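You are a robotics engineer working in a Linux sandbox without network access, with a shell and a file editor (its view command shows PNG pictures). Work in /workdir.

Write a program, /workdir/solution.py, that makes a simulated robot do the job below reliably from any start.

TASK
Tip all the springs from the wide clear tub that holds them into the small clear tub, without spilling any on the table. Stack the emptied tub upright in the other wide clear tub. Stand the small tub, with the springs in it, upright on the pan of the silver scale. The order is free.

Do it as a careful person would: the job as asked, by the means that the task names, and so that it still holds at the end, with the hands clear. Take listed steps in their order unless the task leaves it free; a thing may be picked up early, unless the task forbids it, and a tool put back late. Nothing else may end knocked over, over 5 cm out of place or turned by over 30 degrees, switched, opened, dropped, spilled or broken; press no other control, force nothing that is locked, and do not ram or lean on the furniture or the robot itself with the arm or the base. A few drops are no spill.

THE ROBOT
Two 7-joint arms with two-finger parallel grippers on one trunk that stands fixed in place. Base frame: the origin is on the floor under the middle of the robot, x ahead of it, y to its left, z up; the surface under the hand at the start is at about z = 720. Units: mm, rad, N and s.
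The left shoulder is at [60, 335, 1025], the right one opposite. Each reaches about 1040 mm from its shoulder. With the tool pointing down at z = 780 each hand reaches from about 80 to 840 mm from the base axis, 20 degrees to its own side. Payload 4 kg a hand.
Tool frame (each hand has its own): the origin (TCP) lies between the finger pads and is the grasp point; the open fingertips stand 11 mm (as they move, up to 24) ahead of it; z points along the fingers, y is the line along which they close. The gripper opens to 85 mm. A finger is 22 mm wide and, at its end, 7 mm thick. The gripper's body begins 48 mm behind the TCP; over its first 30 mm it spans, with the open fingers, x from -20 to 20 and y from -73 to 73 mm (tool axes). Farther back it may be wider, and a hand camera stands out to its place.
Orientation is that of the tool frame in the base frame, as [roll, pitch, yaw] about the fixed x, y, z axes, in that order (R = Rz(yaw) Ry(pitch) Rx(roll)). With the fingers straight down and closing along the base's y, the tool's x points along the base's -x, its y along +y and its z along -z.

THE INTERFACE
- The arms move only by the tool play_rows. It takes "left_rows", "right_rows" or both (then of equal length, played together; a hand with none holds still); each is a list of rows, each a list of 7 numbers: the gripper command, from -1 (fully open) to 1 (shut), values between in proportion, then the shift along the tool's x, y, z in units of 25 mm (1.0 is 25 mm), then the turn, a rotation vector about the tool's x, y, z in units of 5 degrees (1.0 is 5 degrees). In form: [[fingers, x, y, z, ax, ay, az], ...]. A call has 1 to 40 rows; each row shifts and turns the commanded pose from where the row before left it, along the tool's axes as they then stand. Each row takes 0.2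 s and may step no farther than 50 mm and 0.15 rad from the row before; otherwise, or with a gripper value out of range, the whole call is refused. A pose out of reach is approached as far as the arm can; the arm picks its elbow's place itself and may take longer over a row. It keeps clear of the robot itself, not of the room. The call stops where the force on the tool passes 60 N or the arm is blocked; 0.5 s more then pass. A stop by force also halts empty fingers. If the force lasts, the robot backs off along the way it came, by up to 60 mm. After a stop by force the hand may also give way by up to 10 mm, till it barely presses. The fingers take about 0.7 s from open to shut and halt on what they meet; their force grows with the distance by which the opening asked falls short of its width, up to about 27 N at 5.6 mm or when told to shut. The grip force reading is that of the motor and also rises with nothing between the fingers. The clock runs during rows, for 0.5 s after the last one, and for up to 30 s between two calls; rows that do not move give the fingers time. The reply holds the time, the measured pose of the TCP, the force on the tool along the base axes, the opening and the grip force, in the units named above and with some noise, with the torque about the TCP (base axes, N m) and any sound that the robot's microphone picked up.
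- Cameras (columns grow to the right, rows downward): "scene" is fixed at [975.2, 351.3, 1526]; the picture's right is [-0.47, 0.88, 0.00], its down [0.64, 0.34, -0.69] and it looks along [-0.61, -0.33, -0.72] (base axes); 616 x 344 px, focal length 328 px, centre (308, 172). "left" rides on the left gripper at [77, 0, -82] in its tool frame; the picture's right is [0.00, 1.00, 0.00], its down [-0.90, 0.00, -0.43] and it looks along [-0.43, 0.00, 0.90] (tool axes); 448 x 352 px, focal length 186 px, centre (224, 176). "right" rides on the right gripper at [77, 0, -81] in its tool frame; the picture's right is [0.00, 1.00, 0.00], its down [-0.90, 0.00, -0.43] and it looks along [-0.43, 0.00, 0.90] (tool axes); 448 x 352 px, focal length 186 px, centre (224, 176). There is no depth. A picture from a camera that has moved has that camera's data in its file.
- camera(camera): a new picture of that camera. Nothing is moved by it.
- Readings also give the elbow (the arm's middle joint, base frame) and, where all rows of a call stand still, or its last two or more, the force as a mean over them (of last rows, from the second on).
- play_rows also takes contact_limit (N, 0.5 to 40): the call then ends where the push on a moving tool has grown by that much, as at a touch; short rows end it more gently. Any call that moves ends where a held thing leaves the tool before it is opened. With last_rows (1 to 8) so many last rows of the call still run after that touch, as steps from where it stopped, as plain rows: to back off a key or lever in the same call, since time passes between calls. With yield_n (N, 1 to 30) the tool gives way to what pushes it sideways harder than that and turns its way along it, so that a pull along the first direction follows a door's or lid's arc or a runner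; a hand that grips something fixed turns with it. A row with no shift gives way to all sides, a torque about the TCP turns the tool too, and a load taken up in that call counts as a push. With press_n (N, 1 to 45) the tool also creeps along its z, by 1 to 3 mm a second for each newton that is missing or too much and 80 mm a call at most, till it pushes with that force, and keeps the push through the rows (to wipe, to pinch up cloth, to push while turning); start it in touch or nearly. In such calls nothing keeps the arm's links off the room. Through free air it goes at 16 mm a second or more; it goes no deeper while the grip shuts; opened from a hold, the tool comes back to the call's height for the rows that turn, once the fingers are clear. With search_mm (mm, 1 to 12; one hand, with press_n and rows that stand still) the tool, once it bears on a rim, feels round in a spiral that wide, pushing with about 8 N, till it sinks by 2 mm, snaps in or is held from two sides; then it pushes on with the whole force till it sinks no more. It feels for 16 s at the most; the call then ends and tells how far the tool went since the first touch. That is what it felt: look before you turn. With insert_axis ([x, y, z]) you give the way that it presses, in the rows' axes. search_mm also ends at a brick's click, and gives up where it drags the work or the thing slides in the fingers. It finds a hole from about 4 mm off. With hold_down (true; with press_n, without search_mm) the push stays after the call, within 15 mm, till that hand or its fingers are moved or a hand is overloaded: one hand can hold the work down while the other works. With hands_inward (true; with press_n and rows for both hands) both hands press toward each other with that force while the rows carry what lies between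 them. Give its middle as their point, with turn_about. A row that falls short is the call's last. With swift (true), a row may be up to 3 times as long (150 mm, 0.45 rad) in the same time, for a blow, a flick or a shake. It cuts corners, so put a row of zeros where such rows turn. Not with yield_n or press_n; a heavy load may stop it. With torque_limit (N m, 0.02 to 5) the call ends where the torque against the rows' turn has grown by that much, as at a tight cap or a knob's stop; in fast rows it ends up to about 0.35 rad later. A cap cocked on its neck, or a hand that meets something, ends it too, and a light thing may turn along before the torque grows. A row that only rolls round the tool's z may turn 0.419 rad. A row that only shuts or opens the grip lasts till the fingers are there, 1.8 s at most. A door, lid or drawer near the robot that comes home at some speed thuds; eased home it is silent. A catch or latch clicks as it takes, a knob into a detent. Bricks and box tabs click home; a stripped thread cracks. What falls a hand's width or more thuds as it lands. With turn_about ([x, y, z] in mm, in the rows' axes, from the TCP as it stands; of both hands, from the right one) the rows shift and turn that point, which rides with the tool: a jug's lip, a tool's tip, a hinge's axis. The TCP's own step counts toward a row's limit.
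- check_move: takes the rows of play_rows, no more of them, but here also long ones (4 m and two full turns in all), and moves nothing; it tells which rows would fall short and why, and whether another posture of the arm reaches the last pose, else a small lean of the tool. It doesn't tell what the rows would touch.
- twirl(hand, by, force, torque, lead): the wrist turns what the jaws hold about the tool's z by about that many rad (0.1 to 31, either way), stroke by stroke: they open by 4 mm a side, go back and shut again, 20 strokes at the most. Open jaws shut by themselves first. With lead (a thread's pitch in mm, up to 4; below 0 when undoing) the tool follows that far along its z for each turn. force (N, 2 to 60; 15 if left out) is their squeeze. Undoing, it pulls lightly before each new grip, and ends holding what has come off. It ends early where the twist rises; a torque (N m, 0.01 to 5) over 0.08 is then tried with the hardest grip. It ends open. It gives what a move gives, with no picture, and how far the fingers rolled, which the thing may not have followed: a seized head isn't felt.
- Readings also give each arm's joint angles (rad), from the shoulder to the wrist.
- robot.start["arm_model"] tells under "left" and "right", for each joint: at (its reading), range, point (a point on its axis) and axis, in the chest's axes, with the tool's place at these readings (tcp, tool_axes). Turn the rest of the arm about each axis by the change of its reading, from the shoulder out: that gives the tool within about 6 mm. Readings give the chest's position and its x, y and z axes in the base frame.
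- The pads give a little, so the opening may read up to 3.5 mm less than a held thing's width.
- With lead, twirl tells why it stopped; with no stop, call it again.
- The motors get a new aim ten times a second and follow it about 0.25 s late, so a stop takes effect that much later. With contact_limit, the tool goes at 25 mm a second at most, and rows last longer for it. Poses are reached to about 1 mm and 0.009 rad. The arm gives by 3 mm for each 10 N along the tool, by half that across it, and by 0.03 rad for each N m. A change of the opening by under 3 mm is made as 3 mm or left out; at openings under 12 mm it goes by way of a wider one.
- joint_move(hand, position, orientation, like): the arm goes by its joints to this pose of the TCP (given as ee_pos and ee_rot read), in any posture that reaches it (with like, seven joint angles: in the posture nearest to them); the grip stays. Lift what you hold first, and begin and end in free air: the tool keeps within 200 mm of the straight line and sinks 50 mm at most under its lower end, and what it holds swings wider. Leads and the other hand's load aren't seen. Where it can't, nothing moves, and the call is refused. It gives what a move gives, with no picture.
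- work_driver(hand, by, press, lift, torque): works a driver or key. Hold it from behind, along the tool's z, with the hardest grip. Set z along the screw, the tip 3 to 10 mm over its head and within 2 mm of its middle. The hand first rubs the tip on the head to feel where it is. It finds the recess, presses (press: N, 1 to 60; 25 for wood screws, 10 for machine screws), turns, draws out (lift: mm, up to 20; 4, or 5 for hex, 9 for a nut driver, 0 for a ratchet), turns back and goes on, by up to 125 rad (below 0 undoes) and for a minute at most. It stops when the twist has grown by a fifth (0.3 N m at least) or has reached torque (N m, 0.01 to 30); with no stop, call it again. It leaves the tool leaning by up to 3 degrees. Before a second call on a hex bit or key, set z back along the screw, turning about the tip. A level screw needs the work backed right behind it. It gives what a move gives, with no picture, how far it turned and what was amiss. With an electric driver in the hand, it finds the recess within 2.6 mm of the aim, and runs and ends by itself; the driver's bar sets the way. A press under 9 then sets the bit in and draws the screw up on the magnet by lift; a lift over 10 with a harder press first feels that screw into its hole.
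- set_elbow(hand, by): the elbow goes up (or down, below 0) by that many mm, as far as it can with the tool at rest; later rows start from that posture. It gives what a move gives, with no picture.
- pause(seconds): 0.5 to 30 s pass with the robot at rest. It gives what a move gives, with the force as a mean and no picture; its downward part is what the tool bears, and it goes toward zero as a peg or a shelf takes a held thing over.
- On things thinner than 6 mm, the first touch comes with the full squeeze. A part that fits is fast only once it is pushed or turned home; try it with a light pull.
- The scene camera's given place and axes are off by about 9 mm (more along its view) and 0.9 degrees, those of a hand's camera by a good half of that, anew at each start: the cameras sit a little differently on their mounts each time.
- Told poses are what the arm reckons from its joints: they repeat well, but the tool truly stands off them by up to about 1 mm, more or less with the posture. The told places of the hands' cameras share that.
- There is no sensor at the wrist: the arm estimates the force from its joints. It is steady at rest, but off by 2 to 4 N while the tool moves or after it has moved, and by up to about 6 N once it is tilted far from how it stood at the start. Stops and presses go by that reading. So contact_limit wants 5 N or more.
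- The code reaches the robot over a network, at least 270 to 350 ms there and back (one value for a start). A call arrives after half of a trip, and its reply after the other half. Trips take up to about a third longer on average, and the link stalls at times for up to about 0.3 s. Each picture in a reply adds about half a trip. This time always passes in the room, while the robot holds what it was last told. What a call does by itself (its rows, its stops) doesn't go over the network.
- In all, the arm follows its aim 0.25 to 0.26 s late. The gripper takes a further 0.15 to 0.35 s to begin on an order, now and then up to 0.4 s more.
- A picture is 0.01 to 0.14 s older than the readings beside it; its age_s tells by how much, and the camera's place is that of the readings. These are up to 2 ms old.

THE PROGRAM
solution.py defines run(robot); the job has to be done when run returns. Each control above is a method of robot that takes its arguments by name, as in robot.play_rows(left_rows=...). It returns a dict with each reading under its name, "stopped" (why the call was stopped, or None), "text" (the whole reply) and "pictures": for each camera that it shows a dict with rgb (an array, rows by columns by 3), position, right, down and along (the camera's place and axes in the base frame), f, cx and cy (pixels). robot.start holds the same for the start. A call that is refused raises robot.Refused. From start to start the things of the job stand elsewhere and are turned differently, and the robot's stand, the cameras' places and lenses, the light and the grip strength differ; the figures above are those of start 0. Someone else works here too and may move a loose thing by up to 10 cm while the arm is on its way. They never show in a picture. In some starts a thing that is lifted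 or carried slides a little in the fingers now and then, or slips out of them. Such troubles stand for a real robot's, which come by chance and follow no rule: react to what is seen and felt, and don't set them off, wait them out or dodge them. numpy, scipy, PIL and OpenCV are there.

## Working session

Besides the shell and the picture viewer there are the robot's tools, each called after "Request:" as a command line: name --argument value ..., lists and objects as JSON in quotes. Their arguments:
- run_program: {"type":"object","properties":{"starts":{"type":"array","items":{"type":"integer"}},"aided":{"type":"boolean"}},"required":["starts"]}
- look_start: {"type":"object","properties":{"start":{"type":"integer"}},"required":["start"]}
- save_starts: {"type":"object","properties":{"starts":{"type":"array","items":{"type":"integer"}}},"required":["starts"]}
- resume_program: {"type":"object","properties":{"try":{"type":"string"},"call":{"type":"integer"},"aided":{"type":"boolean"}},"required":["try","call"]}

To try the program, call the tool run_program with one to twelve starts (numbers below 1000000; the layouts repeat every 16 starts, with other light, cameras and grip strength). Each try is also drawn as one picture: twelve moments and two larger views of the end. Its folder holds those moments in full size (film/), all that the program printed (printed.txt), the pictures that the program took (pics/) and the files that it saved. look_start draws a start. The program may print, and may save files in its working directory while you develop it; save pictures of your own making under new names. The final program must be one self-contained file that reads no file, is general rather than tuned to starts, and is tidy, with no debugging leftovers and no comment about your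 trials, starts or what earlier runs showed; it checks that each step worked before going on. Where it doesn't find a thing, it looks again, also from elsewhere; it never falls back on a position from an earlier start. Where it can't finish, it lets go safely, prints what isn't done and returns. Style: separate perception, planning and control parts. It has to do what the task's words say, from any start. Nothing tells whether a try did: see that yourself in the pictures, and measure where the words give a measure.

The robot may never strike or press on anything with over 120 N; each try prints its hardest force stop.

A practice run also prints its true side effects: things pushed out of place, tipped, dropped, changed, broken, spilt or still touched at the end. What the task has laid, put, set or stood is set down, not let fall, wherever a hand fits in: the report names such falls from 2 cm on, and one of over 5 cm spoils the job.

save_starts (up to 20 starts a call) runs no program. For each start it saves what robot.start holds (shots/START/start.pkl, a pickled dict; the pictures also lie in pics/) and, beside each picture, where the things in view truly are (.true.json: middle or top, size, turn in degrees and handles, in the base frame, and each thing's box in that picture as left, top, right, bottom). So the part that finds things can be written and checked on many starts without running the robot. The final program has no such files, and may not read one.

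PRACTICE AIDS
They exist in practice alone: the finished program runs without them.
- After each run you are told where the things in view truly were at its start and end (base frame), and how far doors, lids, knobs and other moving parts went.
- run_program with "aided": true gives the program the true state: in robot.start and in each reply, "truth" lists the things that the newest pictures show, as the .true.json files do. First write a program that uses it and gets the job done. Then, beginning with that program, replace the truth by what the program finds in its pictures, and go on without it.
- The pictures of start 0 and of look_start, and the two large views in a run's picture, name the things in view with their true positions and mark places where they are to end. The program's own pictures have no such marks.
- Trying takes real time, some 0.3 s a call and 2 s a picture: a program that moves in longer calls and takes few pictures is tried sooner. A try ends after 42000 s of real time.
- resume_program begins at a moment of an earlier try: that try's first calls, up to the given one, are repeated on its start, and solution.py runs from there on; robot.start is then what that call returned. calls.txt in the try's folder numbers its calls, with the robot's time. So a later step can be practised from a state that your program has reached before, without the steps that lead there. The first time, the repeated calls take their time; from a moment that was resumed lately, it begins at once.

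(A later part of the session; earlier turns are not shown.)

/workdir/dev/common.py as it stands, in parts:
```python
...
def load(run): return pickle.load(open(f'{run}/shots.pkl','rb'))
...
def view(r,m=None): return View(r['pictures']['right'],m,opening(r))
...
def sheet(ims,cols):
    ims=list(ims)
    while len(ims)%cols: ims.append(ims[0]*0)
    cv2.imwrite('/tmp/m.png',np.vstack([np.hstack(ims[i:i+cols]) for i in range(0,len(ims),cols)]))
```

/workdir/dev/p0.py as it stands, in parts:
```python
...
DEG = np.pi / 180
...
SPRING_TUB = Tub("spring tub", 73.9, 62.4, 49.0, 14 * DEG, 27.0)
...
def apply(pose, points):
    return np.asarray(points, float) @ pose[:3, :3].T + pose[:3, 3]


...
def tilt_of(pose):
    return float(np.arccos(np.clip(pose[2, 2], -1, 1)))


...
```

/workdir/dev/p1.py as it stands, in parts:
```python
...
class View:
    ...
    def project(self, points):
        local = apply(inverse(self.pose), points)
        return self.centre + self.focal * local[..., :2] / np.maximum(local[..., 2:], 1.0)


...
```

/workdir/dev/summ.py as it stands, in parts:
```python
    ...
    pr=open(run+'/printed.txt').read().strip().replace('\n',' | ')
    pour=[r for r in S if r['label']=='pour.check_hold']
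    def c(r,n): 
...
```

```bash
cd /workdir/dev && cat p3.py
```

```text
# ----------------------------------------------------------------- control

class Setback(Exception):
    """A step did not go as planned."""


class Arm:
    """Moves one arm along poses and keeps its readings."""

    def __init__(self, robot, side):
        self.robot, self.side, self.grip = robot, side, -1.0
        self._read(robot.start)

    def _read(self, reply):
        rotation = Rotation.from_euler("xyz", reply[f"{self.side}_ee_rot"])
        self.pose = shift(reply[f"{self.side}_ee_pos"]) @ turn(rotation.as_rotvec())
        self.opening = reply[f"{self.side}_opening"]

    def _rows(self, path):
        return {f"{self.side}_rows": rows_for(self.pose, path, self.grip)}

    def play(self, path, **options):
        """Go through these poses, one a row. Returns why it ended early, or None."""
        for first in range(0, len(path), 40):
            part = path[first:first + 40]
            tolerance = 6 + 0.02 * distance(self.pose, part[-1])
            reply = self.robot.play_rows(**self._rows(part), **options)
            self._read(reply)
            if reply["stopped"]:
                return reply["stopped"]
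            if (distance(self.pose, part[-1]) > tolerance
                    or angle_between(self.pose, part[-1]) > 3 * DEG):
                return "the arm fell short"
        return None

    def follow(self, path, **options):
        ended = self.play(path, **options)
        if ended:
            raise Setback(ended)

    def go(self, *waypoints, step=35.0, turn_step=0.13, anchor=(0, 0, 0), **options):
        self.follow(eased_path(self.pose, waypoints, step, turn_step, anchor), **options)

    def feel_to(self, *waypoints, force=7):
        """Go slowly through the waypoints; returns whether a touch ended the move."""
        path = eased_path(self.pose, waypoints, 4.5, 0.04)
        return self.play(path, contact_limit=force) is not None

    def travel_route(self, goal):
        """Waypoints that keep the empty hand over the tubs on its way."""
        ends = (self.pose, goal) if level_distance(self.pose, goal) > 15 else ()
        raised = [shift((TRAVEL_Z - p[2, 3]) * UP) @ p for p in ends if p[2, 3] < TRAVEL_Z - 15]
        return raised + [goal]

    def travel(self, goal):
        self.go(*self.travel_route(goal))

    def reaches(self, waypoints):
        """Whether the arm can pass through these poses from where it is."""
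        path = []
        for a, b in zip([self.pose, *waypoints], waypoints):
            path += [blend(a, b, 0.5), b]
        try:
            return "every row is in reach" in self.robot.check_move(**self._rows(path))["text"]
        except self.robot.Refused:
            return False

    def take_posture(self, goal, joints):
        angles = Rotation.from_matrix(goal[:3, :3]).as_euler("xyz")
        reply = self.robot.joint_move(hand=self.side, position=goal[:3, 3].tolist(),
                                      orientation=angles.tolist(), like=joints)
        self._read(reply)

    @property
    def holds_something(self):
        return self.grip > 0.99 and self.opening > 1.5

    def set_opening(self, opening):
        self.grip = 1 - 2 * opening / 85
        self.follow([self.pose] * 2)


class Job:
    """The three steps, each checked; after a setback it looks at the table anew and goes on."""

    def __init__(self, robot):
        self.robot = robot
        self.arm, self.idle_arm = Arm(robot, "right"), Arm(robot, "left")
        self.camera_to_tool = inverse(View(robot.start["pictures"]["right"]).told) @ self.arm.pose
        self.mount = None       # the hand camera's correction
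        self.poses = {}         # where each tub stands, or last stood
        self.last_seen = {}     # where to look first for a tub that has to be found again
        self.pan = None
        self.held = None        # the tub in the fingers
        self.hold = None        # its pose in the tool's frame
        self.pouring = None     # heading and tilt while the spring tub is tipped
        self.pour_begun = self.poured = self.emptied = False

    # Looking

    def look(self):
        picture = self.robot.camera(camera="right")["pictures"]["right"]
        return View(picture, self.mount, self.arm.opening)

    def tool_in(self, view):
        return view.told @ self.camera_to_tool

    def others(self, tub):
        return [(t, pose) for t, pose in self.poses.items() if t not in (tub, self.held)]

    def search(self, views, tub, last=None):
        """Find a tub, wherever it can stand at this stage of the job."""
        feet = [TABLE_Z]
        if self.poured and tub is not EMPTY_TUB:
            feet.append(TABLE_Z + (SCALE_HEIGHT if tub is SMALL_TUB else NEST_RISE))
        filled = tub is (SMALL_TUB if self.poured else SPRING_TUB)
        if self.pour_begun and not self.poured and tub is not EMPTY_TUB:
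            filled = None
        return find_tub(views, tub, feet, filled, [pose for _, pose in self.others(tub)], last)

    def survey(self):
        """Find the three tubs and the pan with the empty hand."""
        self.rise()
        self.arm.set_opening(85)
        self.settle_posture()
        views = [self.view_from(*station) for station in SURVEY]
        if self.mount is None:
            self.mount = calibrate_mount(views, self.tool_in(views[0]))
        self.last_seen.update(self.poses)
        self.poses, further = {}, list(WIDER_SURVEY)
        while True:
            self.locate_tubs(views)
            self.locate_pan(views)
            missing = [t.name for t in TUBS if t not in self.poses] + ["scale"] * (self.pan is None)
            if not missing:
                return
            if not further:
                raise Setback("not found: " + ", ".join(missing))
            views.append(self.view_from(*further.pop(0)))

    def locate_tubs(self, views):
        """Add the missing tubs that the views show standing, then those that have fallen."""
        for tub in (EMPTY_TUB, SPRING_TUB, SMALL_TUB):
            if tub not in self.poses:
                pose = self.search(views, tub, self.last_seen.get(tub))
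                if pose is not None and confirmed(views, tub, pose):
                    self.poses[tub] = pose
        for tub, last in self.last_seen.items():
            if tub not in self.poses:
                pose = find_fallen(views, tub, last, self.others(tub))
                if pose is not None:
                    self.poses[tub] = pose

    def locate_pan(self, views):
        pans = [pan for pan in map(find_pan, views) if pan is not None]
        if pans:
            self.pan = min(pans, key=lambda pan: sum(distance(pan, other) for other in pans))
        elif self.pan is not None and any(scale_moved(view, self.pan) for view in views):
            self.pan = None

    def view_from(self, place, degrees):
        self.arm.travel(survey_pose(place, degrees))
        return self.look()

    def track(self, view, tub):
        """Update where a standing tub is; returns how far that is from where it was."""
        before = self.poses[tub]
        seen = fit_standing(view, tub, before)
        if seen.support > 0.7 and seen.in_sight > 0.25:
            self.poses[tub] = seen.pose
        elif seen.support < 0.55 and seen.in_sight > 0.25:
            pose = self.search([view], tub)
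            if pose is None:
                raise Setback(f"the {tub.name} is no longer where it was")
            self.poses[tub] = pose
        return level_distance(before, self.poses[tub])

    def check_hold(self):
        """Measure how the tub sits in the fingers; returns the view that was used."""
        view, tub = self.look(), self.held
        tool = self.tool_in(view)
        seen = find_held(view, tub, tool @ self.hold)
        if seen.support > 0.7 and seen.in_sight > 0.25:
            hold = inverse(tool) @ seen.pose
            self.hold = hold @ turn(0, 0, heading_of(inverse(hold)[:3, 3]))
        if not self.arm.holds_something:
            raise Setback(f"the {tub.name} is not in the fingers")
        return view

    def require_firm_hold(self):
        swing = turn_between(inverse(pinch(self.held)), self.hold)
        if grip_left(self.held, self.hold) < 14 or np.linalg.norm(swing[:2]) > 14 * DEG:
            raise Setback(f"the {self.held.name} has slid in the fingers")

    # Handling

    def rise(self):
        self.arm.go(shift(max(0.0, TRAVEL_Z + 100 - self.arm.pose[2, 3]) * UP) @ self.arm.pose)

    def settle_posture(self):
        """Bring the arm into its working posture, where it is or at a survey station."""
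        for goal in (survey_pose(*SURVEY[0]), self.arm.pose, survey_pose(*SURVEY[1])):
            try:
                return self.arm.take_posture(goal, WORK_POSTURE)
            except self.robot.Refused:
                continue

    def first_in_reach(self, choices, waypoints_for, what):
        for choice in choices:
            if self.arm.reaches(waypoints_for(choice)):
                return choice
        raise Setback(f"{what} is out of reach")

    def pick(self, tub):
        """Pinch a tub by its wall and lift it, following it if it is moved meanwhile."""
        def grip(heading, back=0.0):
            return facing(self.poses[tub], heading) @ pinch(tub) @ shift(0, 0, -back)

        self.arm.set_opening(26)
        for _ in range(4):
            side = self.first_in_reach(grip_headings(tub, self.poses[tub], self.others(tub)),
                                       lambda h: self.arm.travel_route(grip(h, HOVER)) + [grip(h)],
                                       f"the {tub.name}")
            self.arm.travel(grip(side, HOVER))
            if self.track(self.look(), tub) > 12:
                continue
            hover = self.arm.pose
            self.arm.go(grip(side, tub.grip_depth + 12), step=15)
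            if self.track(self.look(), tub) < 8:
                touched = self.arm.feel_to(grip(side), force=9)
                if self.track(self.look(), tub) < 6 and not touched:
                    break
            self.arm.go(hover, step=15)
        else:
            raise Setback(f"the fingers did not get round the wall of the {tub.name}")
        self.held, self.hold = tub, inverse(self.arm.pose) @ facing(self.poses[tub], side)
        self.arm.set_opening(0)
        self.check_hold()
        self.arm.go(shift(20 * UP) @ self.arm.pose, step=6)
        self.check_hold()
        self.require_firm_hold()

    def held_pose(self):
        return self.arm.pose @ self.hold

    def tools_for(self, tub_poses):
        return [pose @ inverse(self.hold) for pose in tub_poses]

    def carry(self, *tub_poses):
        self.arm.go(*self.tools_for(tub_poses), step=20, turn_step=0.1, anchor=self.hold[:3, 3])

    def route_to(self, goal):
        return carry_route(self.held, self.held_pose(), goal, self.others(self.held))

    def bring_over(self, place, foot_z, clearance, what):
        """Carry the held tub to over a place on which it can then be set down."""
        tub = self.held

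        def route(heading):
            return self.route_to(upright(tub, place, foot_z + clearance, heading))

        def whole_way(heading):
            return self.tools_for(route(heading) + [upright(tub, place, foot_z, heading)])

        sides = grip_headings(tub, upright(tub, place, foot_z, 0), self.others(tub))
        self.carry(*route(self.first_in_reach(sides, whole_way, what)))

    def set_down(self, place, foot_z):
        """Lower the held tub till it stands, let go and back off."""
        tub, side = self.held, heading_of(self.held_pose()[:3, 0])
        self.carry(upright(tub, place, self.held_pose()[2, 3] - tub.height, side),
                   upright(tub, place, foot_z + 16, side))
        self.check_hold()
        self.poses[tub] = upright(tub, place, foot_z, side)
        self.arm.feel_to(*self.tools_for([shift(8 * UP) @ self.poses[tub], self.poses[tub]]))
        self.let_go()

    def let_go(self):
        self.held = None
        self.arm.set_opening(16)
        if self.arm.pose[2, 2] < -0.8:
            self.arm.go(self.arm.pose @ shift(0, 0, -HOVER), step=12)

    def put_back(self):
        """Stand the held tub where it last stood."""
        if self.pouring:
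            self.tip_back()
        stood = self.poses[self.held]
        foot_z = stood[2, 3] - self.held.height
        self.check_hold()
        if level_distance(stood, self.held_pose()) > 20:
            self.bring_over(stood[:3, 3], foot_z, 25, "the tub's old place")
        self.set_down(stood[:3, 3], foot_z)

    def put_down_here(self):
        """Lower the held tub straight down till it bears on something, and let go."""
        drop = self.held_pose()[2, 3] - self.held.height - TABLE_Z
        self.arm.feel_to(shift(-drop * UP) @ self.arm.pose)
        self.let_go()

    def free_the_hand(self):
        """After a setback, set down what is still held, or note where it was lost."""
        for way in (self.put_back, self.put_back, self.put_down_here):
            if self.held and self.arm.holds_something:
                self.tried(way)
        if self.held:
            self.last_seen[self.held] = self.held_pose()
            del self.poses[self.held]
            self.tried(self.let_go)
        self.pouring = None

    # The steps

    def pour_poses(self, side, tilts):
        small, other = self.poses[SMALL_TUB], self.poses[EMPTY_TUB]
        return [pour_pose(small, other, side, tilt) for tilt in tilts]

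    def tip(self, goal, step):
        """Tilt the spring tub about its lip; new measurements are blended in on the way."""
        side, tilt = self.pouring
        tilts = np.linspace(tilt, goal, int(np.ceil(abs(goal - tilt) / step)) + 2)
        path = self.tools_for(self.pour_poses(side, tilts))
        error = inverse(path[0]) @ self.arm.pose
        six = np.append(error[:3, 3], turn_between(path[0], self.arm.pose))
        fade = np.clip(1 - np.arange(len(path)) / min(5, len(path) - 1), 0, 1)
        try:
            self.arm.follow([pose @ nudge(share * six) for pose, share in zip(path, fade)][1:])
        finally:
            self.pouring = side, tilt_of(self.held_pose())

    def tip_back(self):
        self.tip(0.0, 4 * DEG)
        self.pouring = None

    def bring_beside_small_tub(self):
        """Carry the spring tub next to the small tub; returns the side from which to pour."""
        def approach(heading):
            beside = self.pour_poses(heading, [0.0])[0] @ shift(SMALL_TUB.radius + 15, 0, 0)
            return self.route_to(upright(SPRING_TUB, beside[:3, 3], CARRY_Z, heading)) + [beside]

        def whole_pour(heading):
            tipping = self.pour_poses(heading, [0.0, *POUR_TILTS[::2]])
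            return self.tools_for(approach(heading) + tipping)

        for _ in range(3):
            sides = pour_headings(self.poses[SMALL_TUB], self.poses[EMPTY_TUB])
            side = self.first_in_reach(sides, whole_pour, "the small tub")
            self.carry(*approach(side))
            if self.track(self.check_hold(), SMALL_TUB) < 15:
                return side
        raise Setback("the small tub does not stay in its place")

    def shake_out(self, views):
        """Shake the tipped tub while springs are seen in it; returns whether it is empty."""
        def empty():
            poses = [self.tool_in(view) @ self.hold for view in views]
            return not springs_left(views, SPRING_TUB, poses)

        for _ in range(3):
            if empty():
                return True
            self.arm.follow([shift(8 * UP) @ self.arm.pose, self.arm.pose] * 5)
            views[-1] = self.check_hold()
        return empty()

    def pour(self):
        """Tip the springs slowly into the small tub, watching both tubs on the way."""
        self.pick(SPRING_TUB)
        side = self.bring_beside_small_tub()
        self.require_firm_hold()
        self.carry(*self.pour_poses(side, [0.0]))
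        self.pouring, self.pour_begun = (side, 0.0), True
        views = []
        for tilt in POUR_TILTS:
            self.require_firm_hold()
            self.tip(tilt, (2.0 if tilt <= 50 * DEG else 0.5) * DEG)
            views.append(self.check_hold())
            if self.track(views[-1], SMALL_TUB) > 15:
                raise Setback("the small tub has moved")
        self.poured = True
        self.emptied = self.shake_out(views[-3:])
        self.tip_back()

    def stack(self):
        """Nest the emptied tub in the other wide tub."""
        if not self.nested():
            self.lower_into_other_tub()
        if self.nested() and not self.stacked(3.5 * DEG):
            self.press_level()
        if not self.stacked():
            raise Setback("the emptied tub does not sit upright in the other one")

    def lower_into_other_tub(self):
        if self.held is None:
            self.pick(SPRING_TUB)
        foot_z = TABLE_Z + NEST_RISE
        for _ in range(3):
            self.bring_over(self.poses[EMPTY_TUB][:3, 3], foot_z, 58, "the other wide tub")
            if self.track(self.check_hold(), EMPTY_TUB) < 15:
                break
        else:
            raise Setback("the other wide tub does not stay in its place")
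        self.set_down(self.poses[EMPTY_TUB][:3, 3], foot_z)
        self.confirm_stack()

    def press_level(self):
        """Push lightly on the middle of the nested tub's floor, which levels it."""
        floor = hand_down((*self.poses[EMPTY_TUB][:2, 3], TABLE_Z + NEST_RISE + SHUT_TIP + 1),
                          heading_of(-self.arm.pose[:3, 0]))
        self.arm.travel(shift(140 * UP) @ floor)
        self.arm.set_opening(0)
        if self.track(self.look(), SPRING_TUB) > 12:
            raise Setback("the stacked tubs have moved")
        self.arm.feel_to(floor)
        self.arm.go(shift(140 * UP) @ floor, step=15)
        self.confirm_stack()

    def confirm_stack(self):
        view = self.look()
        self.track(view, EMPTY_TUB)
        self.poses[SPRING_TUB] = shift(NEST_RISE * UP) @ self.poses[EMPTY_TUB]
        self.confirm(view, SPRING_TUB)

    def weigh(self):
        """Stand the small tub on the pan."""
        self.pick(SMALL_TUB)
        place = self.pan[:3, 3]
        self.bring_over(place, place[2], 24, "the scale")
        if scale_moved(self.check_hold(), self.pan):
            raise Setback("the scale is no longer where it was")
        self.set_down(place, place[2])
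        view = self.look()
        self.confirm(view, SMALL_TUB)
        self.locate_pan([view])
        if not self.on_pan():
            raise Setback("the small tub does not stand on the pan")

    def confirm(self, view, tub):
        """Measure how a tub stands that has just been let go."""
        self.last_seen[tub] = self.poses.pop(tub)
        seen = fit_rim([view], tub, self.last_seen[tub], LOOSE, (8, 5, 3, 3, 2))
        if not seen.sure:
            raise Setback(f"the {tub.name} is not seen where it was set down")
        self.poses[tub] = seen.pose

    def stacked(self, most_tilt=7 * DEG, most_off=10):
        upper, lower = self.poses.get(SPRING_TUB), self.poses.get(EMPTY_TUB)
        return (upper is not None and lower is not None and tilt_of(upper) < most_tilt
                and distance(upper, shift(NEST_RISE * UP) @ lower) < most_off)

    def nested(self):
        """Whether the spring tub sits in the other one, if not quite straight."""
        return self.stacked(14 * DEG, 22)

    def on_pan(self):
        small = self.poses.get(SMALL_TUB)
        return (small is not None and self.pan is not None and tilt_of(small) < 7 * DEG
                and level_distance(small, self.pan) < 22)

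    def undone(self):
        steps = [(self.emptied, "the springs are not all tipped into the small tub"),
                 (self.stacked(), "the emptied tub is not stacked in the other wide tub"),
                 (self.on_pan(), "the small tub is not on the scale's pan")]
        return [text for done, text in steps if not done]

    def attempt(self):
        """Look at the table and do what is still to be done."""
        self.survey()
        if not self.poured:
            self.pour()
        self.stack()
        if not self.on_pan():
            self.weigh()

    def tried(self, action):
        try:
            action()
            return True
        except (Setback, self.robot.Refused) as setback:
            print(f"Setback: {setback}")
            return False

    def do(self):
        self.tried(lambda: self.idle_arm.go(hand_down(IDLE_PLACE, 45 * DEG)))
        for _ in range(6):
            if self.tried(self.attempt):
                break
            self.free_the_hand()
        self.tried(self.rise)
        print("Not done: " + "; ".join(self.undone()) if self.undone() else "Done.")


def run(robot):
    Job(robot).do()
```

```bash
cd /workdir/dev && cat p1.py; cat common.py rec.py t11.py rimcrop.py build.sh; ls ../runs | tail -30
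```

```text
# -------------------------------------------------------------- perception

class View:
    """One picture. `mount` corrects the camera's told pose, in the camera's own axes."""

    def __init__(self, picture, mount=None, opening=None):
        self.rgb = np.asarray(picture["rgb"], np.float32)
        self.focal = float(picture["f"])
        self.centre = np.array([picture["cx"], picture["cy"]]) - 0.5
        axes = np.column_stack([picture["right"], picture["down"], picture["along"]])
        self.told = shift(picture["position"]) @ turn(Rotation.from_matrix(axes).as_rotvec())
        self.mount = np.eye(4) if mount is None else mount
        self.red, self.green, self.blue = cv2.split(cv2.GaussianBlur(self.rgb, (0, 0), 0.6))
        self.paleness = (self.blue + 10) / (self.red + 10)
        self.light = np.percentile(self.red, 90)
        self.free = np.ones(self.blue.shape, np.float32)
        if opening is not None:
            self._mask_gripper(opening)
        self.cues = cv2.merge([self.blue, self.paleness])
        self.springs = self._find_springs() * self.free
        self.clear = self.free - self.springs

    def _find_springs(self):
        """Springs lying together are bluish, glittering and not dark."""
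        channels = self.paleness, self.green, self.blue
        paleness, green, blue = (cv2.blur(channel, (7, 7)) for channel in channels)
        mask = ((paleness > 1.0) & (green > 0.36 * self.light) & (green > 0.72 * blue)
                & (glitter_of(self.green, 7) > 0.025))
        return np.float32(cv2.morphologyEx(np.uint8(mask), cv2.MORPH_OPEN, disc(2)))

    def _mask_gripper(self, opening):
        """Blank out the dark pixels in the part of the picture where the fingers stand."""
        inner, outer = 0.75 * opening - 16, 0.75 * opening + 30
        half = np.array([(inner, 8), (outer, 8), (outer + 50, 50), (230, 95), (230, 180),
                         (0, 180), (0, 95), (inner, 95)])
        region = np.zeros(self.free.shape, np.uint8)
        for side in (-1, 1):
            cv2.fillPoly(region, [np.int32(half * (side, 1) + self.centre)], 1)
        dark = (region > 0) & (self.red < 0.45 * self.light)
        self.free[cv2.dilate(dark.astype(np.uint8), np.ones((3, 3))) > 0] = 0

    @property
    def pose(self):
        return self.told @ self.mount

    def project(self, points):
        local = apply(inverse(self.pose), points)
        return self.centre + self.focal * local[..., :2] / np.maximum(local[..., 2:], 1.0)


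def sample(image, pixels):
    """The image's values at a 2-D array of pixels; 0 outside the picture."""
    pixels = np.clip(pixels, -50, 5000).astype(np.float32)
    return cv2.remap(image, pixels[..., 0], pixels[..., 1], cv2.INTER_LINEAR)


def disc(radius):
    return cv2.getStructuringElement(cv2.MORPH_ELLIPSE, (2 * int(radius) + 1,) * 2)


def glitter_of(channel, size):
    """How much the pixels of a patch typically differ from their neighbours, as a share."""
    grain = np.uint8(np.minimum(4 * np.abs(channel - cv2.medianBlur(channel, 5)), 255))
    return cv2.medianBlur(grain, size) / (4 * cv2.blur(channel, (size, size)) + 80)


def level_grid(z, step, x=(120, 980), y=(-600, 500)):
    """Points that cover the work area at one height."""
    xs, ys = np.meshgrid(np.arange(*x, step), np.arange(*y, step), indexing="ij")
    return np.stack([xs, ys, np.full(xs.shape, z)], -1)


def line_strength(middle, one, other, floor):
    """By what share a line's middle stands out over both of its sides."""
    flank = 0.7 * np.maximum(one, other) + 0.3 * np.minimum(one, other)
    return (middle - flank) / (middle + floor)


@dataclass
class Marks:
    """Where a view shows a rim: the rim's points, their pixels and the normals there."""
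    view: View
    points: np.ndarray
    pixels: np.ndarray
    normals: np.ndarray
    in_sight: int

    def misses(self, pose):
        return ((self.view.project(apply(pose, self.points)) - self.pixels) * self.normals).sum(1)


@dataclass
class Sighting:
    pose: np.ndarray
    support: float      # share of the rim in sight that is confirmed
    in_sight: float     # share of the rim that is in sight
    miss: float         # mean distance of the marks from the rim, in pixels

    @property
    def sure(self):
        return self.support > 0.7 and self.in_sight > 0.4

    @property
    def merit(self):
        return self.support * min(1.0, 0.5 + self.in_sight) - 0.1 * self.miss


RIM_POINTS = 120


def rim_strength(view, pixels, tangent, side):
    """How much these pixels look like a rim, a line bluer than its sides, and whether they
    are in sight. `side` leads from the line's middle to beside it."""
    def value(at):
        return sum(sample(view.cues, at + k * tangent) for k in (-1.2, 0, 1.2)) / 3

    middle = (value(pixels - 0.2 * side) + value(pixels + 0.2 * side)) / 2
    cues = line_strength(middle, value(pixels - side), value(pixels + side), np.array([20, 0.1]))
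    strength = np.maximum(cues[..., 0], np.minimum(cues[..., 1], 0.04 + 0.1 * cues[..., 1]))
    free = np.minimum(sample(view.clear, pixels - side), sample(view.clear, pixels + side)) > 0.99
    bright = middle[..., 0] > 0.3 * view.light
    return np.where(free & bright, strength, 0), free


def rim_marks(view, tub, pose, reach):
    """Look for the rim within `reach` pixels of this pose."""
    ring = circle(tub.radius, RIM_POINTS)
    line = view.project(apply(pose, ring))
    tangent = unit(np.roll(line, -1, 0) - np.roll(line, 1, 0))
    normal = tangent[:, ::-1] * (1, -1)
    depth = np.maximum(apply(inverse(view.pose) @ pose, ring)[:, 2], 40)
    side = normal * (1.6 + BEAD * view.focal / depth)[:, None]
    offsets = np.arange(-reach, reach + 0.1, 0.25)
    pixels = line[:, None] + offsets[:, None] * normal[:, None]
    strength, free = rim_strength(view, pixels, tangent[:, None], side[:, None])
    strength *= 1 - 0.3 * (offsets / (reach + 2)) ** 2
    in_sight = free.mean(1) > 0.6
    rows, best = np.arange(RIM_POINTS), strength.argmax(1)
    good = in_sight & (strength[rows, best] > 0.015) & (best > 0) & (best < len(offsets) - 1)
    return Marks(view, ring[good], pixels[rows, best][good], normal[good], int(in_sight.sum()))


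def robust_solve(misses, start, spread, tolerance, rounds=3):
    """Parameters near 0 (within about `spread`) that make most of the misses small."""
    x, spread = np.array(start, float), np.asarray(spread, float)
    for _ in range(rounds):
        miss = misses(x)
        slopes = 100 * np.column_stack([misses(x + step) - miss for step in np.diag(spread / 100)])
        weighted = slopes.T / (1 + (miss / tolerance) ** 2) ** 2
        curvature = weighted @ slopes + np.eye(len(x))
        x -= spread * np.linalg.solve(curvature, weighted @ miss + x / spread)
    return x


STANDING = (15, 15, 0.3, 0.002, 0.002)    # how far a guess may be off: shifts, then tilts
KNOWN = (3, 3, 1, 0.01, 0.01)
LOOSE = (15, 15, 6, 0.06, 0.06)
HELD = (0.7, 5, 5, 0.08, 0.08)            # the same, about the pinched point of the rim


def fit_rim(views, tub, guess, spread, reaches=(6, 3, 2)):
    """Refine the pose of a tub from its rim."""
    pivot = shift(tub.radius if spread is HELD else 0, 0, 0)
    before, after = guess @ pivot, inverse(pivot)

    def posed(x):
        return before @ nudge(np.append(x, 0)) @ after

    def misses(x):
        pose = posed(x)
        return np.concatenate([m.misses(pose) for m in marks])

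    x = np.zeros(5)
    for reach in reaches:
        marks = [rim_marks(view, tub, posed(x), reach) for view in views]
        x = robust_solve(misses, x, spread, 0.7 * reach)
    miss, in_sight = np.abs(misses(x)), sum(m.in_sight for m in marks)
    return Sighting(posed(x), (miss < 1.0).sum() / max(in_sight, 1),
                    max(m.in_sight for m in marks) / RIM_POINTS, miss.mean() if miss.size else 9.0)


def rim_candidates(view, radius, z, count=4, step=2.0):
    """Middles of the likeliest level rings of this radius at this height."""
    grid = level_grid(z, step)
    pixels = view.project(grid)
    blue, clear = sample(view.blue, pixels), np.float32(sample(view.clear, pixels) > 0.99)
    blue, clear = cv2.GaussianBlur(blue, (0, 0), 0.7), cv2.erode(clear, np.ones((5, 5)))

    def moved(image, by):
        matrix = np.float32([[1, 0, -by[1] / step], [0, 1, -by[0] / step]])
        return cv2.warpAffine(image, matrix, image.shape[::-1])

    votes, seen = np.zeros_like(blue), np.zeros_like(blue)
    for way in circle(1.0, 48)[:24]:
        line = line_strength(blue, moved(blue, 6 * way), moved(blue, -6 * way), 20)
        line = cv2.dilate(np.clip(line / 0.06, 0, 1), np.ones((2, 2))) * clear
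        for side in (-radius, radius):
            votes += moved(line, side * way)
            seen += moved(clear, side * way)
    score = cv2.GaussianBlur(votes / np.maximum(seen, 30), (0, 0), 0.7)
    middles = []
    for _ in range(count):
        row, column = np.unravel_index(score.argmax(), score.shape)
        if score[row, column] > 0.25:
            middles.append(grid[row, column])
        cv2.circle(score, (int(column), int(row)), int(12 / step), 0, -1)
    return middles


def spring_share(view, tub, pose):
    """Share of a tub's floor, as far as it is in sight, that shows springs."""
    floor = np.array([circle(r * tub.foot_radius, 24, 8 - tub.height) for r in (0.25, 0.5, 0.75)])
    pixels = view.project(apply(pose, floor))
    return sample(view.springs, pixels).sum() / max(sample(view.free, pixels).sum(), 20)


def fit_standing(view, tub, guess, reaches=(6, 3, 2)):
    """Fit a tub that stands as guessed or, if that suits the picture better, askew."""
    as_guessed = fit_rim([view], tub, guess, STANDING, reaches)
    if as_guessed.support > 0.85:
        return as_guessed
    askew = fit_rim([view], tub, as_guessed.pose, LOOSE, (6, 4, 3, 2))
    return askew if askew.support > max(0.85, as_guessed.support + 0.1) else as_guessed


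def find_tub(views, tub, foot_heights=(TABLE_Z,), filled=None, taken=(), last=None):
    """The pose of this tub on which the views agree best, or None.

    `filled` says whether it must show springs; `taken` lists the poses of other tubs. Of two
    tubs that look alike, the one at the `last` pose of this tub is preferred.
    """
    found = []
    for view, foot_z in product(views, foot_heights):
        for middle in rim_candidates(view, tub.radius, foot_z + tub.height):
            seen = fit_standing(view, tub, shift(middle), (4, 3, 2))
            if (seen.sure and filled in (None, spring_share(view, tub, seen.pose) > 0.4)
                    and all(distance(seen.pose, other) > 15 for other in taken)
                    and not any(v is view and distance(seen.pose, s.pose) < 5 for v, s in found)):
                found.append((view, seen))

    def backing(seen):
        unmoved = last is not None and distance(seen.pose, last) < 8
        agreeing = sum(s.merit for _, s in found if distance(s.pose, seen.pose) < 8)
        return 3 * unmoved + seen.merit + agreeing

    return max((seen for _, seen in found), key=backing).pose if found else None


def confirmed(views, tub, pose):
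    """Whether two views, or the only one that has it in sight, show this rim at this pose."""
    fits = [fit_rim([view], tub, pose, KNOWN, (3, 2)) for view in views]
    agreeing = sum(seen.sure and distance(seen.pose, pose) < 6 for seen in fits)
    return agreeing >= np.clip(sum(seen.in_sight > 0.4 for seen in fits), 1, 2)


def rim_votes(views, points):
    """For each point, how well the views agree that it lies on a rim, from 0 to 1."""
    votes, seen = 0, 0
    for view in views:
        pixels = np.float32(np.dstack(np.indices(view.blue.shape)[::-1]))
        strength = np.max([rim_strength(view, pixels, way[:2], 2.7 * np.cross(way, UP)[:2])[0]
                           for way in circle(1.0, 12)[:6]], 0)
        at = view.project(points.reshape(len(points), -1, 3))
        votes += sample(np.clip(strength / 0.04 - 0.5, 0, 1), at)
        seen += sample(view.clear, at)
    return (votes / np.maximum(seen, 2.5)).reshape(points.shape[:-1])


def rings_through(points, radius):
    """Poses, z upward, of the rings of about this radius through many triples of the points."""
    a, b, c = np.random.default_rng(0).choice(points, (3, 200000))
    u, v = b - a, c - a
    normal = np.cross(u, v)
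    uu, vv, nn = ((w ** 2).sum(1, keepdims=True) for w in (u, v, normal))
    to_middle = np.cross(uu * v - vv * u, normal) / (2 * nn + 1)
    fitting = np.abs(np.linalg.norm(to_middle, axis=1) - radius) < 2.5
    axes = unit(np.where(normal[:, 2:] < 0, -normal, normal))
    return [leaning(*ring) for ring in zip((a + to_middle)[fitting], axes[fitting])]


def find_fallen(views, tub, near, others, step=3.0):
    """The pose of a tub that leans or rests on something near this pose, or None."""
    corner = np.array([near[0, 3] - 60 * step, near[1, 3] - 60 * step, TABLE_Z + 12])
    points = corner + step * np.moveaxis(np.indices((120, 120, 48)), 0, -1)
    votes = rim_votes(views, points)
    for other, pose in others:
        x, y, z = np.moveaxis(apply(inverse(pose), points), -1, 0)
        votes[np.hypot(np.hypot(x, y) - other.radius, z) < 10] = 0
    likeliest = points.reshape(-1, 3)[np.argsort(votes.ravel())[-4000:]]
    ring = circle(tub.radius, 48)

    def score(pose):
        cells = np.rint((apply(pose, ring) - corner) / step).astype(int)
        return votes.ravel()[np.ravel_multi_index(cells.T, votes.shape, "clip")].mean()

    for guess in sorted(rings_through(likeliest, tub.radius), key=score, reverse=True)[:8]:
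        pose = fit_rim(views, tub, guess, LOOSE, (4, 3, 2)).pose
        if score(pose) > 0.35 and confirmed(views, tub, pose):
            return pose
    return None


def springs_left(views, tub, poses):
    """Whether springs lie on the low side of a tipped tub. They glitter at the same pixels
    in all views, while the room behind them passes by."""
    low_side = np.concatenate([circle(tub.radius, 48), circle(tub.foot_radius, 48, -tub.height)])
    low_side = low_side[low_side[:, 0] < -20]
    glitter = []
    for view, pose in zip(views, poses):
        outline = cv2.convexHull(np.int32(view.project(apply(pose, low_side))))
        inside = cv2.fillConvexPoly(np.zeros_like(view.free), outline, 1)
        glitter.append(glitter_of(view.blue, 9) * view.free * inside)
    return (np.min(glitter, 0) > 0.035).sum() > 30


def find_held(view, tub, expected):
    """The tub in the fingers, which may have slid or swung from where it is expected."""
    best = fit_rim([view], tub, expected, HELD)
    if best.support < 0.85:
        pivot = shift(tub.radius, 0, 0)
        slides, rolls, pitches = (0, -7, -14, 7), (0, -7, 7, -14, 14), (0, -5, 5, -10, 10)
        for slide, roll, pitch in product(slides, rolls, pitches):
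            moved = pivot @ nudge([0, 0, slide, roll * DEG, pitch * DEG, 0]) @ inverse(pivot)
            other = fit_rim([view], tub, expected @ moved, HELD, (10, 6, 3, 2))
            if other.merit > best.merit + 0.03:
                best = other
            if best.support > 0.9 and best.sure:
                break
    return best


FINGERTIP = np.array([(11, 49.0, -1), (11, 49.0, 6.5), (11, 42.0, 6.5), (-11, 42.0, 6.5),
                      (-11, 42.0, -8)])     # outline of an open fingertip, seen from its camera


def fingertip_marks(views, tool):
    """The corners of both open fingertips (base frame, as in views[0]) and their pixels."""
    backdrop = np.max([view.red - view.blue for view in views], 0)
    steps = np.arange(-20, 20.1, 0.25)
    shifts = np.stack(np.meshgrid(steps, steps), -1).reshape(-1, 1, 2)
    points, pixels = [], []
    for side in (1, -1):
        corners = apply(tool, FINGERTIP * (1, side, 1))
        outline = views[0].project(corners)
        contrast = 0
        for a, b in zip(outline, outline[1:]):
            edge, out = shifts + np.linspace(a, b, 8)[1:-1], side * unit(b - a)[::-1] * (-1, 1)
            contrast += (sample(backdrop, edge + out) - sample(backdrop, edge - out)).sum(1)
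        points.append(corners)
        pixels.append(outline + shifts[contrast.argmax()])
    return np.concatenate(points), np.concatenate(pixels)


def calibrate_mount(views, tool):
    """How the hand camera truly sits, from views with open fingers; `tool` is views[0]'s.

    The fingertips fix its place. The rims, which must agree between the views, fix its aim.
    """
    spread, x, marks = [5, 5, 5, 0.01, 0.01, 0.01], np.zeros(6), []

    def remount(x):
        for view in views:
            view.mount = nudge(x)

    def misses(x):
        remount(x)
        fingers = (views[0].project(corners) - pixels).ravel()
        return np.concatenate([fingers] * 8 + [m.misses(posed(x, i)) for i, m in marks])

    def posed(x, i):
        return shift(x[6 + 2 * i], x[7 + 2 * i], 0) @ tubs[i][1]

    for _ in range(2):
        remount(x)
        corners, pixels = fingertip_marks(views, tool)
        x = robust_solve(misses, x, spread, 50)
    remount(x)
    found = [(tub, find_tub(views, tub, filled=tub is SPRING_TUB)) for tub in TUBS]
    tubs = [(tub, pose) for tub, pose in found if pose is not None]
    x, spread = np.append(x, np.zeros(2 * len(tubs))), spread + [10] * (2 * len(tubs))
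    for tolerance in (4, 2, 1):
        marks = []
        for (i, (tub, _)), view in product(enumerate(tubs), views):
            sighting = fit_rim([view], tub, posed(x, i), STANDING)
            if sighting.sure:
                marks.append((i, rim_marks(view, tub, sighting.pose, 2)))
        x = robust_solve(misses, x, spread, tolerance)
        remount(x)
    return nudge(x)


def find_pan(view, step=1.5):
    """The pose of the scale's pan, its x toward the display, or None. The scale is a grey
    slab of known size on the table."""
    grid = level_grid(TABLE_Z + SCALE_HEIGHT, step)
    pixels = view.project(grid)
    paleness, green = sample(view.paleness, pixels), sample(view.green, pixels)
    free = sample(view.free, pixels) > 0.99
    slabs = []
    for level in (0.6, 0.67, 0.74, 0.81, 0.88, 0.95):
        grey = np.uint8(free & (paleness > level) & (paleness < 1.45))
        grey = cv2.morphologyEx(grey, cv2.MORPH_OPEN, disc(12 / step))
        for contour in cv2.findContours(grey, cv2.RETR_EXTERNAL, cv2.CHAIN_APPROX_NONE)[0]:
            outline = np.float32(grid[contour[:, 0, 1], contour[:, 0, 0], :2])
            middle, sides, angle = cv2.minAreaRect(outline)
            error = np.abs(np.sort(sides)[::-1] - SCALE_SIZE).max()
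            if error < 10 and cv2.contourArea(outline) > 0.92 * sides[0] * sides[1]:
                slabs.append((error, middle, (angle + 90 * (sides[0] < sides[1])) * DEG))
    if not slabs:
        return None
    _, middle, angle = min(slabs)
    slab = shift(*middle, TABLE_Z + SCALE_HEIGHT) @ turn(0, 0, angle)
    local = apply(inverse(slab), grid)
    inside = (np.abs(local[..., :2]) < np.array(SCALE_SIZE) / 2 - 10).all(-1)
    ink = cv2.morphologyEx(green, cv2.MORPH_BLACKHAT, disc(12 / step)) / (green + 20)
    ends = [(ink[inside & (side * local[..., 0] > 50)] ** 2).sum() for side in (1, -1)]
    return slab @ turn(0, 0, 0 if ends[0] > ends[1] else np.pi) @ shift(-PAN_SHIFT, 0, 0)


def scale_moved(view, pan):
    """Whether a side of the scale is missing where this pose of its pan puts it."""
    along = np.linspace(-0.8, 0.8, 24)[None, :, None]
    for out in circle(1.0, 4):
        edge = (out + along * np.cross(UP, out)) * (*SCALE_SIZE, 0) / 2 + (PAN_SHIFT, 0, 0)
        inner, outer = (view.project(apply(pan, edge + by * out)) for by in (-16, 22))
        in_sight = np.minimum(sample(view.clear, inner), sample(view.clear, outer)) > 0.99
        contrast = (sample(view.paleness, inner) - sample(view.paleness, outer))[in_sight]
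        if contrast.size >= 3 and np.percentile(contrast, 75) < 0.15:
            return True
    return False
import pickle,glob,os,sys
for f in ['p0','p1','p2','p3']:
    if os.path.exists(f'/workdir/dev/{f}.py'): exec(open(f'/workdir/dev/{f}.py').read())
np.set_printoptions(precision=2,suppress=True,linewidth=170)
NAMES={'clear spring tub':SPRING_TUB,'small packing tub':SMALL_TUB,'empty clear tub':EMPTY_TUB}
def load(run): return pickle.load(open(f'{run}/shots.pkl','rb'))
def tr(r): return {t['name']:t for t in r.get('truth',[])}
def tool(r): 
    T=shift(r['right_ee_pos']); T[:3,:3]=Rotation.from_euler('xyz',r['right_ee_rot']).as_matrix(); return T
def opening(r):
    if 'right_opening' in r: return r['right_opening']
    l=r['label']
    return 85 if 'survey' in l else 30 if l.startswith(('hover','near','at ','again')) else 20 if l.endswith(('open','done')) else 5
def view(r,m=None): return View(r['pictures']['right'],m,opening(r))
_d=pickle.load(open('/workdir/shots/0/start.pkl','rb')); CAM=inverse(tool(_d))@view(_d).told
def nominal(tub,r,depth,lean):
    u=np.array([1.,0,0]); z=-np.cos(lean)*UP-np.sin(lean)*u; y=-(np.cos(lean)*u-np.sin(lean)*UP)
    T=shift(r*u+z*(depth-24)); T[:3,:3]=np.column_stack([np.cross(y,z),y,z]); return inverse(T)
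def err(pose,tub,t):
    return apply(pose,[0,0,-tub.height+t['size'][2]/2])-t['centre'],tilt_of(pose)/DEG-t['tilt']
def draw(v,items,sc=.6,label=''):
    im=v.rgb[...,::-1].astype(np.uint8).copy()
    cv2.drawContours(im,cv2.findContours(np.uint8(v.springs),0,1)[0],-1,(0,255,0),1)
    im=cv2.resize(im,None,fx=sc,fy=sc,interpolation=cv2.INTER_AREA if sc<1 else cv2.INTER_CUBIC)
    for tub,P in items:
        for p in v.project(apply(P,circle(tub.radius,36))): cv2.circle(im,tuple(int(a) for a in np.clip((p+.5)*sc,-9,9999)),1,(0,0,255),-1)
    cv2.putText(im,label,(2,12),0,0.4,(0,0,255),1)
    return im
def sheet(ims,cols):
    ims=list(ims)
    while len(ims)%cols: ims.append(ims[0]*0)
    cv2.imwrite('/tmp/m.png',np.vstack([np.hstack(ims[i:i+cols]) for i in range(0,len(ims),cols)]))


# ---- practice recording
def run(robot):
    import pickle, sys
    log = open('log.txt', 'w'); shots = []
    def say(*a): log.write(' '.join(map(str, a)) + '\n'); log.flush()
    def where():
        f, names = sys._getframe(2), []
        while f:
            if f.f_code.co_name in ('survey', 'pick', 'pour', 'stack', 'weigh', 'set_down', 'free_the_hand', 'check_hold', 'let_go', 'tip', 'bring_over', 'press_level'): names.append(f.f_code.co_name)
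            f = f.f_back
        return '.'.join(names[::-1])
    def state():
        j = job[0]
        t = ' '.join(f"{t.name[:3]}{np.round(p[:3,3]).astype(int).tolist()}/{tilt_of(p)/DEG:.0f}" for t, p in j.poses.items() if t is not j.held)
        if j.held:
            h = j.held_pose(); t += f" held mid{np.round(apply(h,[0,0,-j.held.height/2])).astype(int).tolist()}/{tilt_of(h)/DEG:.0f} depth {grip_left(j.held,j.hold):.1f} swing {np.round(turn_between(inverse(pinch(j.held)), j.hold)/DEG,1).tolist()}"
        return t
    class Spy:
        start, Refused = robot.start, robot.Refused
        def __getattr__(s, name):
            def call(**k):
                w = where()
                if last[0] == 'camera': say('   belief', state())
                last[0] = name
                try: r = getattr(robot, name)(**k)
                except robot.Refused as e: say(n[0], name, w, 'REFUSED', e); raise
                n[0] += 1
                if name == 'camera':
                    j = job[0]
                    shots.append({**r, 'label': w, 'call': n[0], 'right_opening': j.arm.opening, 'mount': j.mount, 'hold': j.hold, 'held': j.held and j.held.name, 'poses': {t.name: p for t, p in j.poses.items()}, 'c2t': j.camera_to_tool, 'pan': j.pan})
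                    say(n[0], 'SNAP', len(shots) - 1, w, ' '.join(f"{t['name'][:7]}{[int(c) for c in t['centre']]}/{t['tilt']}" for t in r.get('truth', []) if t['name'].endswith('tub')))
                elif name == 'check_move': say(n[0], name, w, r['text'][:150].replace('\n', ' '))
                else:
                    h = 'left' if 'left_rows' in k else 'right'
                    extra = [l for l in r['text'].split('\n') if not l.startswith(('left', 'right', 'time', 'chest'))]
                    say(n[0], w, 't', r['time'], r[h + '_ee_pos'], 'F', r[h + '_contact_force'], 'o', r[h + '_opening'], 'q', np.round(r[h + '_joint angles'], 1).tolist(), *extra)
                return r
            return call
    job, n, last = [None], [0], [None]
    job[0] = Job(Spy())
    try: globals().get('experiment', Job.do)(job[0])
    finally:
        say('   belief', state(), 'pan', None if job[0].pan is None else job[0].pan[:3,3])
        pickle.dump(shots, open('shots.pkl', 'wb'))
from common import *
ims=[]
for run in sys.argv[1:]:
    A=load(run); S=[r for r in A if r['label'].startswith('weigh.pick')][:5]
    P=S[1]['poses']['small tub']
    for r in S:
        v=view(r,r['mount']); c=v.project(apply(P,[30,0,-56]))
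        im=cv2.resize(cv2.getRectSubPix(v.rgb[...,::-1].astype(np.uint8),(150,130),(float(c[0]),float(c[1]))),None,fx=1.7,fy=1.7,interpolation=cv2.INTER_CUBIC)
        cv2.putText(im,run[8:].replace('_start',' '),(2,12),0,.4,(0,0,255)); ims.append(im)
    f=cv2.imread(sorted(glob.glob(run+'/film/*'))[-1]); 
    import json
    j=json.load(open(sorted(glob.glob(run+'/pics/*scene*.json'))[0])) if glob.glob(run+'/pics/*scene*.json') else None
    sv=View(_d['pictures']['scene']); c=sv.project(apply(P,[30,0,-56]))*f.shape[1]/616
    ims.append(cv2.resize(cv2.getRectSubPix(f,(100,86),(float(c[0]),float(c[1]))),ims[-1].shape[1::-1],interpolation=cv2.INTER_CUBIC))
sheet(ims,6)
from common import *
ims=[]
for run in sys.argv[1:]:
    S=[r for r in load(run) if r['label']=='weigh.pick']
    if len(S)<3: continue
    r=S[1] if len(S)!=4 else S[2]
    v=view(r,r['mount']); c=v.project(r['poses']['small tub'][:3,3])
    im=cv2.getRectSubPix(v.rgb[...,::-1].astype(np.uint8),(196,170),(float(c[0]),float(c[1])))
    cv2.putText(im,run[8:].replace('_start',' '),(2,12),0,.4,(0,0,255)); ims.append(im)
sheet(ims,8)
#!/bin/bash
cd /workdir/dev; cat p0.py p1.py p2.py p3.py "$@" > ../solution.py; python3 -m py_compile ../solution.py
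017_start121
017_start122
017_start123
017_start124
017_start125
017_start126
017_start127
018_start128
018_start129
018_start130
018_start131
018_start132
018_start133
018_start134
018_start135
019_start136
019_start137
019_start138
020_start2000
020_start2001
020_start2002
020_start2003
020_start2004
020_start2005
020_start2006
020_start2007
020_start2008
020_start2009
020_start2010
020_start2011
```

```bash
cd /workdir/dev && sed -i '1a from common import _d' t11.py && python3 t11.py ../runs/013_start36 ../runs/014_start43 ../runs/015_start106 ../runs/017_start123 ../runs/013_start37; ls ../runs/020_start2010 ../runs/020_start2010/pics | head -80; cat ../runs/020_start2010/printed.txt
```

```text
../runs/020_start2010:
calls.txt
film
film.png
pics
printed.txt
solution.py

../runs/020_start2010/pics:
000_left.json
000_left.png
000_right.json
000_right.png
000_scene.json
000_scene.png
007_right.json
007_right.png
009_right.json
009_right.png
013_right.json
013_right.png
015_right.json
015_right.png
018_right.json
018_right.png
023_right.json
023_right.png
026_right.json
026_right.png
028_right.json
028_right.png
031_right.json
031_right.png
033_right.json
033_right.png
037_right.json
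037_right.png
041_right.json
041_right.png
043_right.json
043_right.png
046_right.json
046_right.png
048_right.json
048_right.png
051_right.json
051_right.png
054_right.json
054_right.png
056_right.json
056_right.png
059_right.json
059_right.png
061_right.json
061_right.png
064_right.json
064_right.png
066_right.json
066_right.png
069_right.json
069_right.png
071_right.json
071_right.png
074_right.json
074_right.png
076_right.json
076_right.png
079_right.json
079_right.png
084_right.json
084_right.png
087_right.json
087_right.png
092_right.json
092_right.png
096_right.json
096_right.png
098_right.json
098_right.png
101_right.json
Done.
```

View /tmp/m.png

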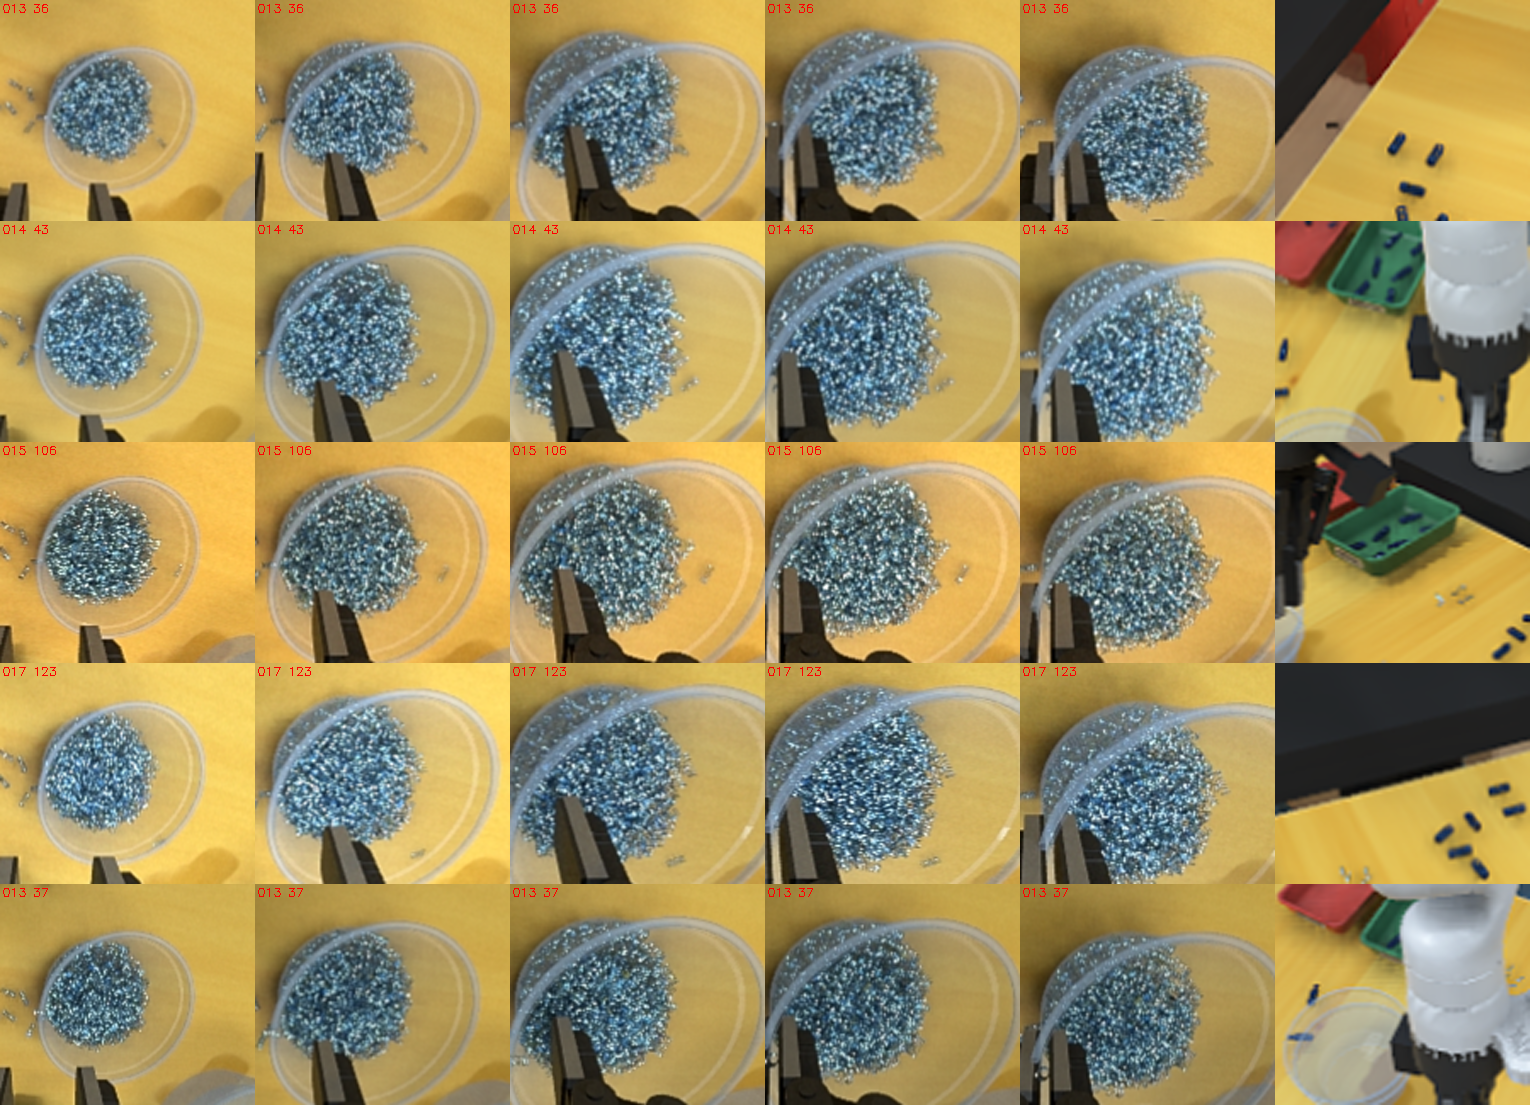

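```bash
cd /workdir/dev && cat > t12.py <<'E'
from common import *
ims=[]
for run in sys.argv[1:]:
    A=load(run); S=[r for r in A if r['label'].startswith('pour.check_hold')][1:13]
    for r in S:
        v=view(r,r['mount']); P=r['poses']['small tub']; c=v.project(P[:3,3])
        T=v.told@r['c2t']@r['hold']
        im=cv2.resize(cv2.getRectSubPix(v.rgb[...,::-1].astype(np.uint8),(150,150),(float(c[0])-10,float(c[1]))),None,fx=1.7,fy=1.7,interpolation=cv2.INTER_CUBIC)
        lip=apply(T,[-SPRING_TUB.radius,0,0])-P[:3,3]
        cv2.putText(im,run[8:].replace('_start',' ')+f' {tilt_of(T)/DEG:.0f} {np.round(lip)}',(2,12),0,.4,(0,0,255)); ims.append(im)
sheet(ims,6)
E
python3 t12.py ../runs/015_start106 ../runs/017_start123
```

```text
(no output)
```

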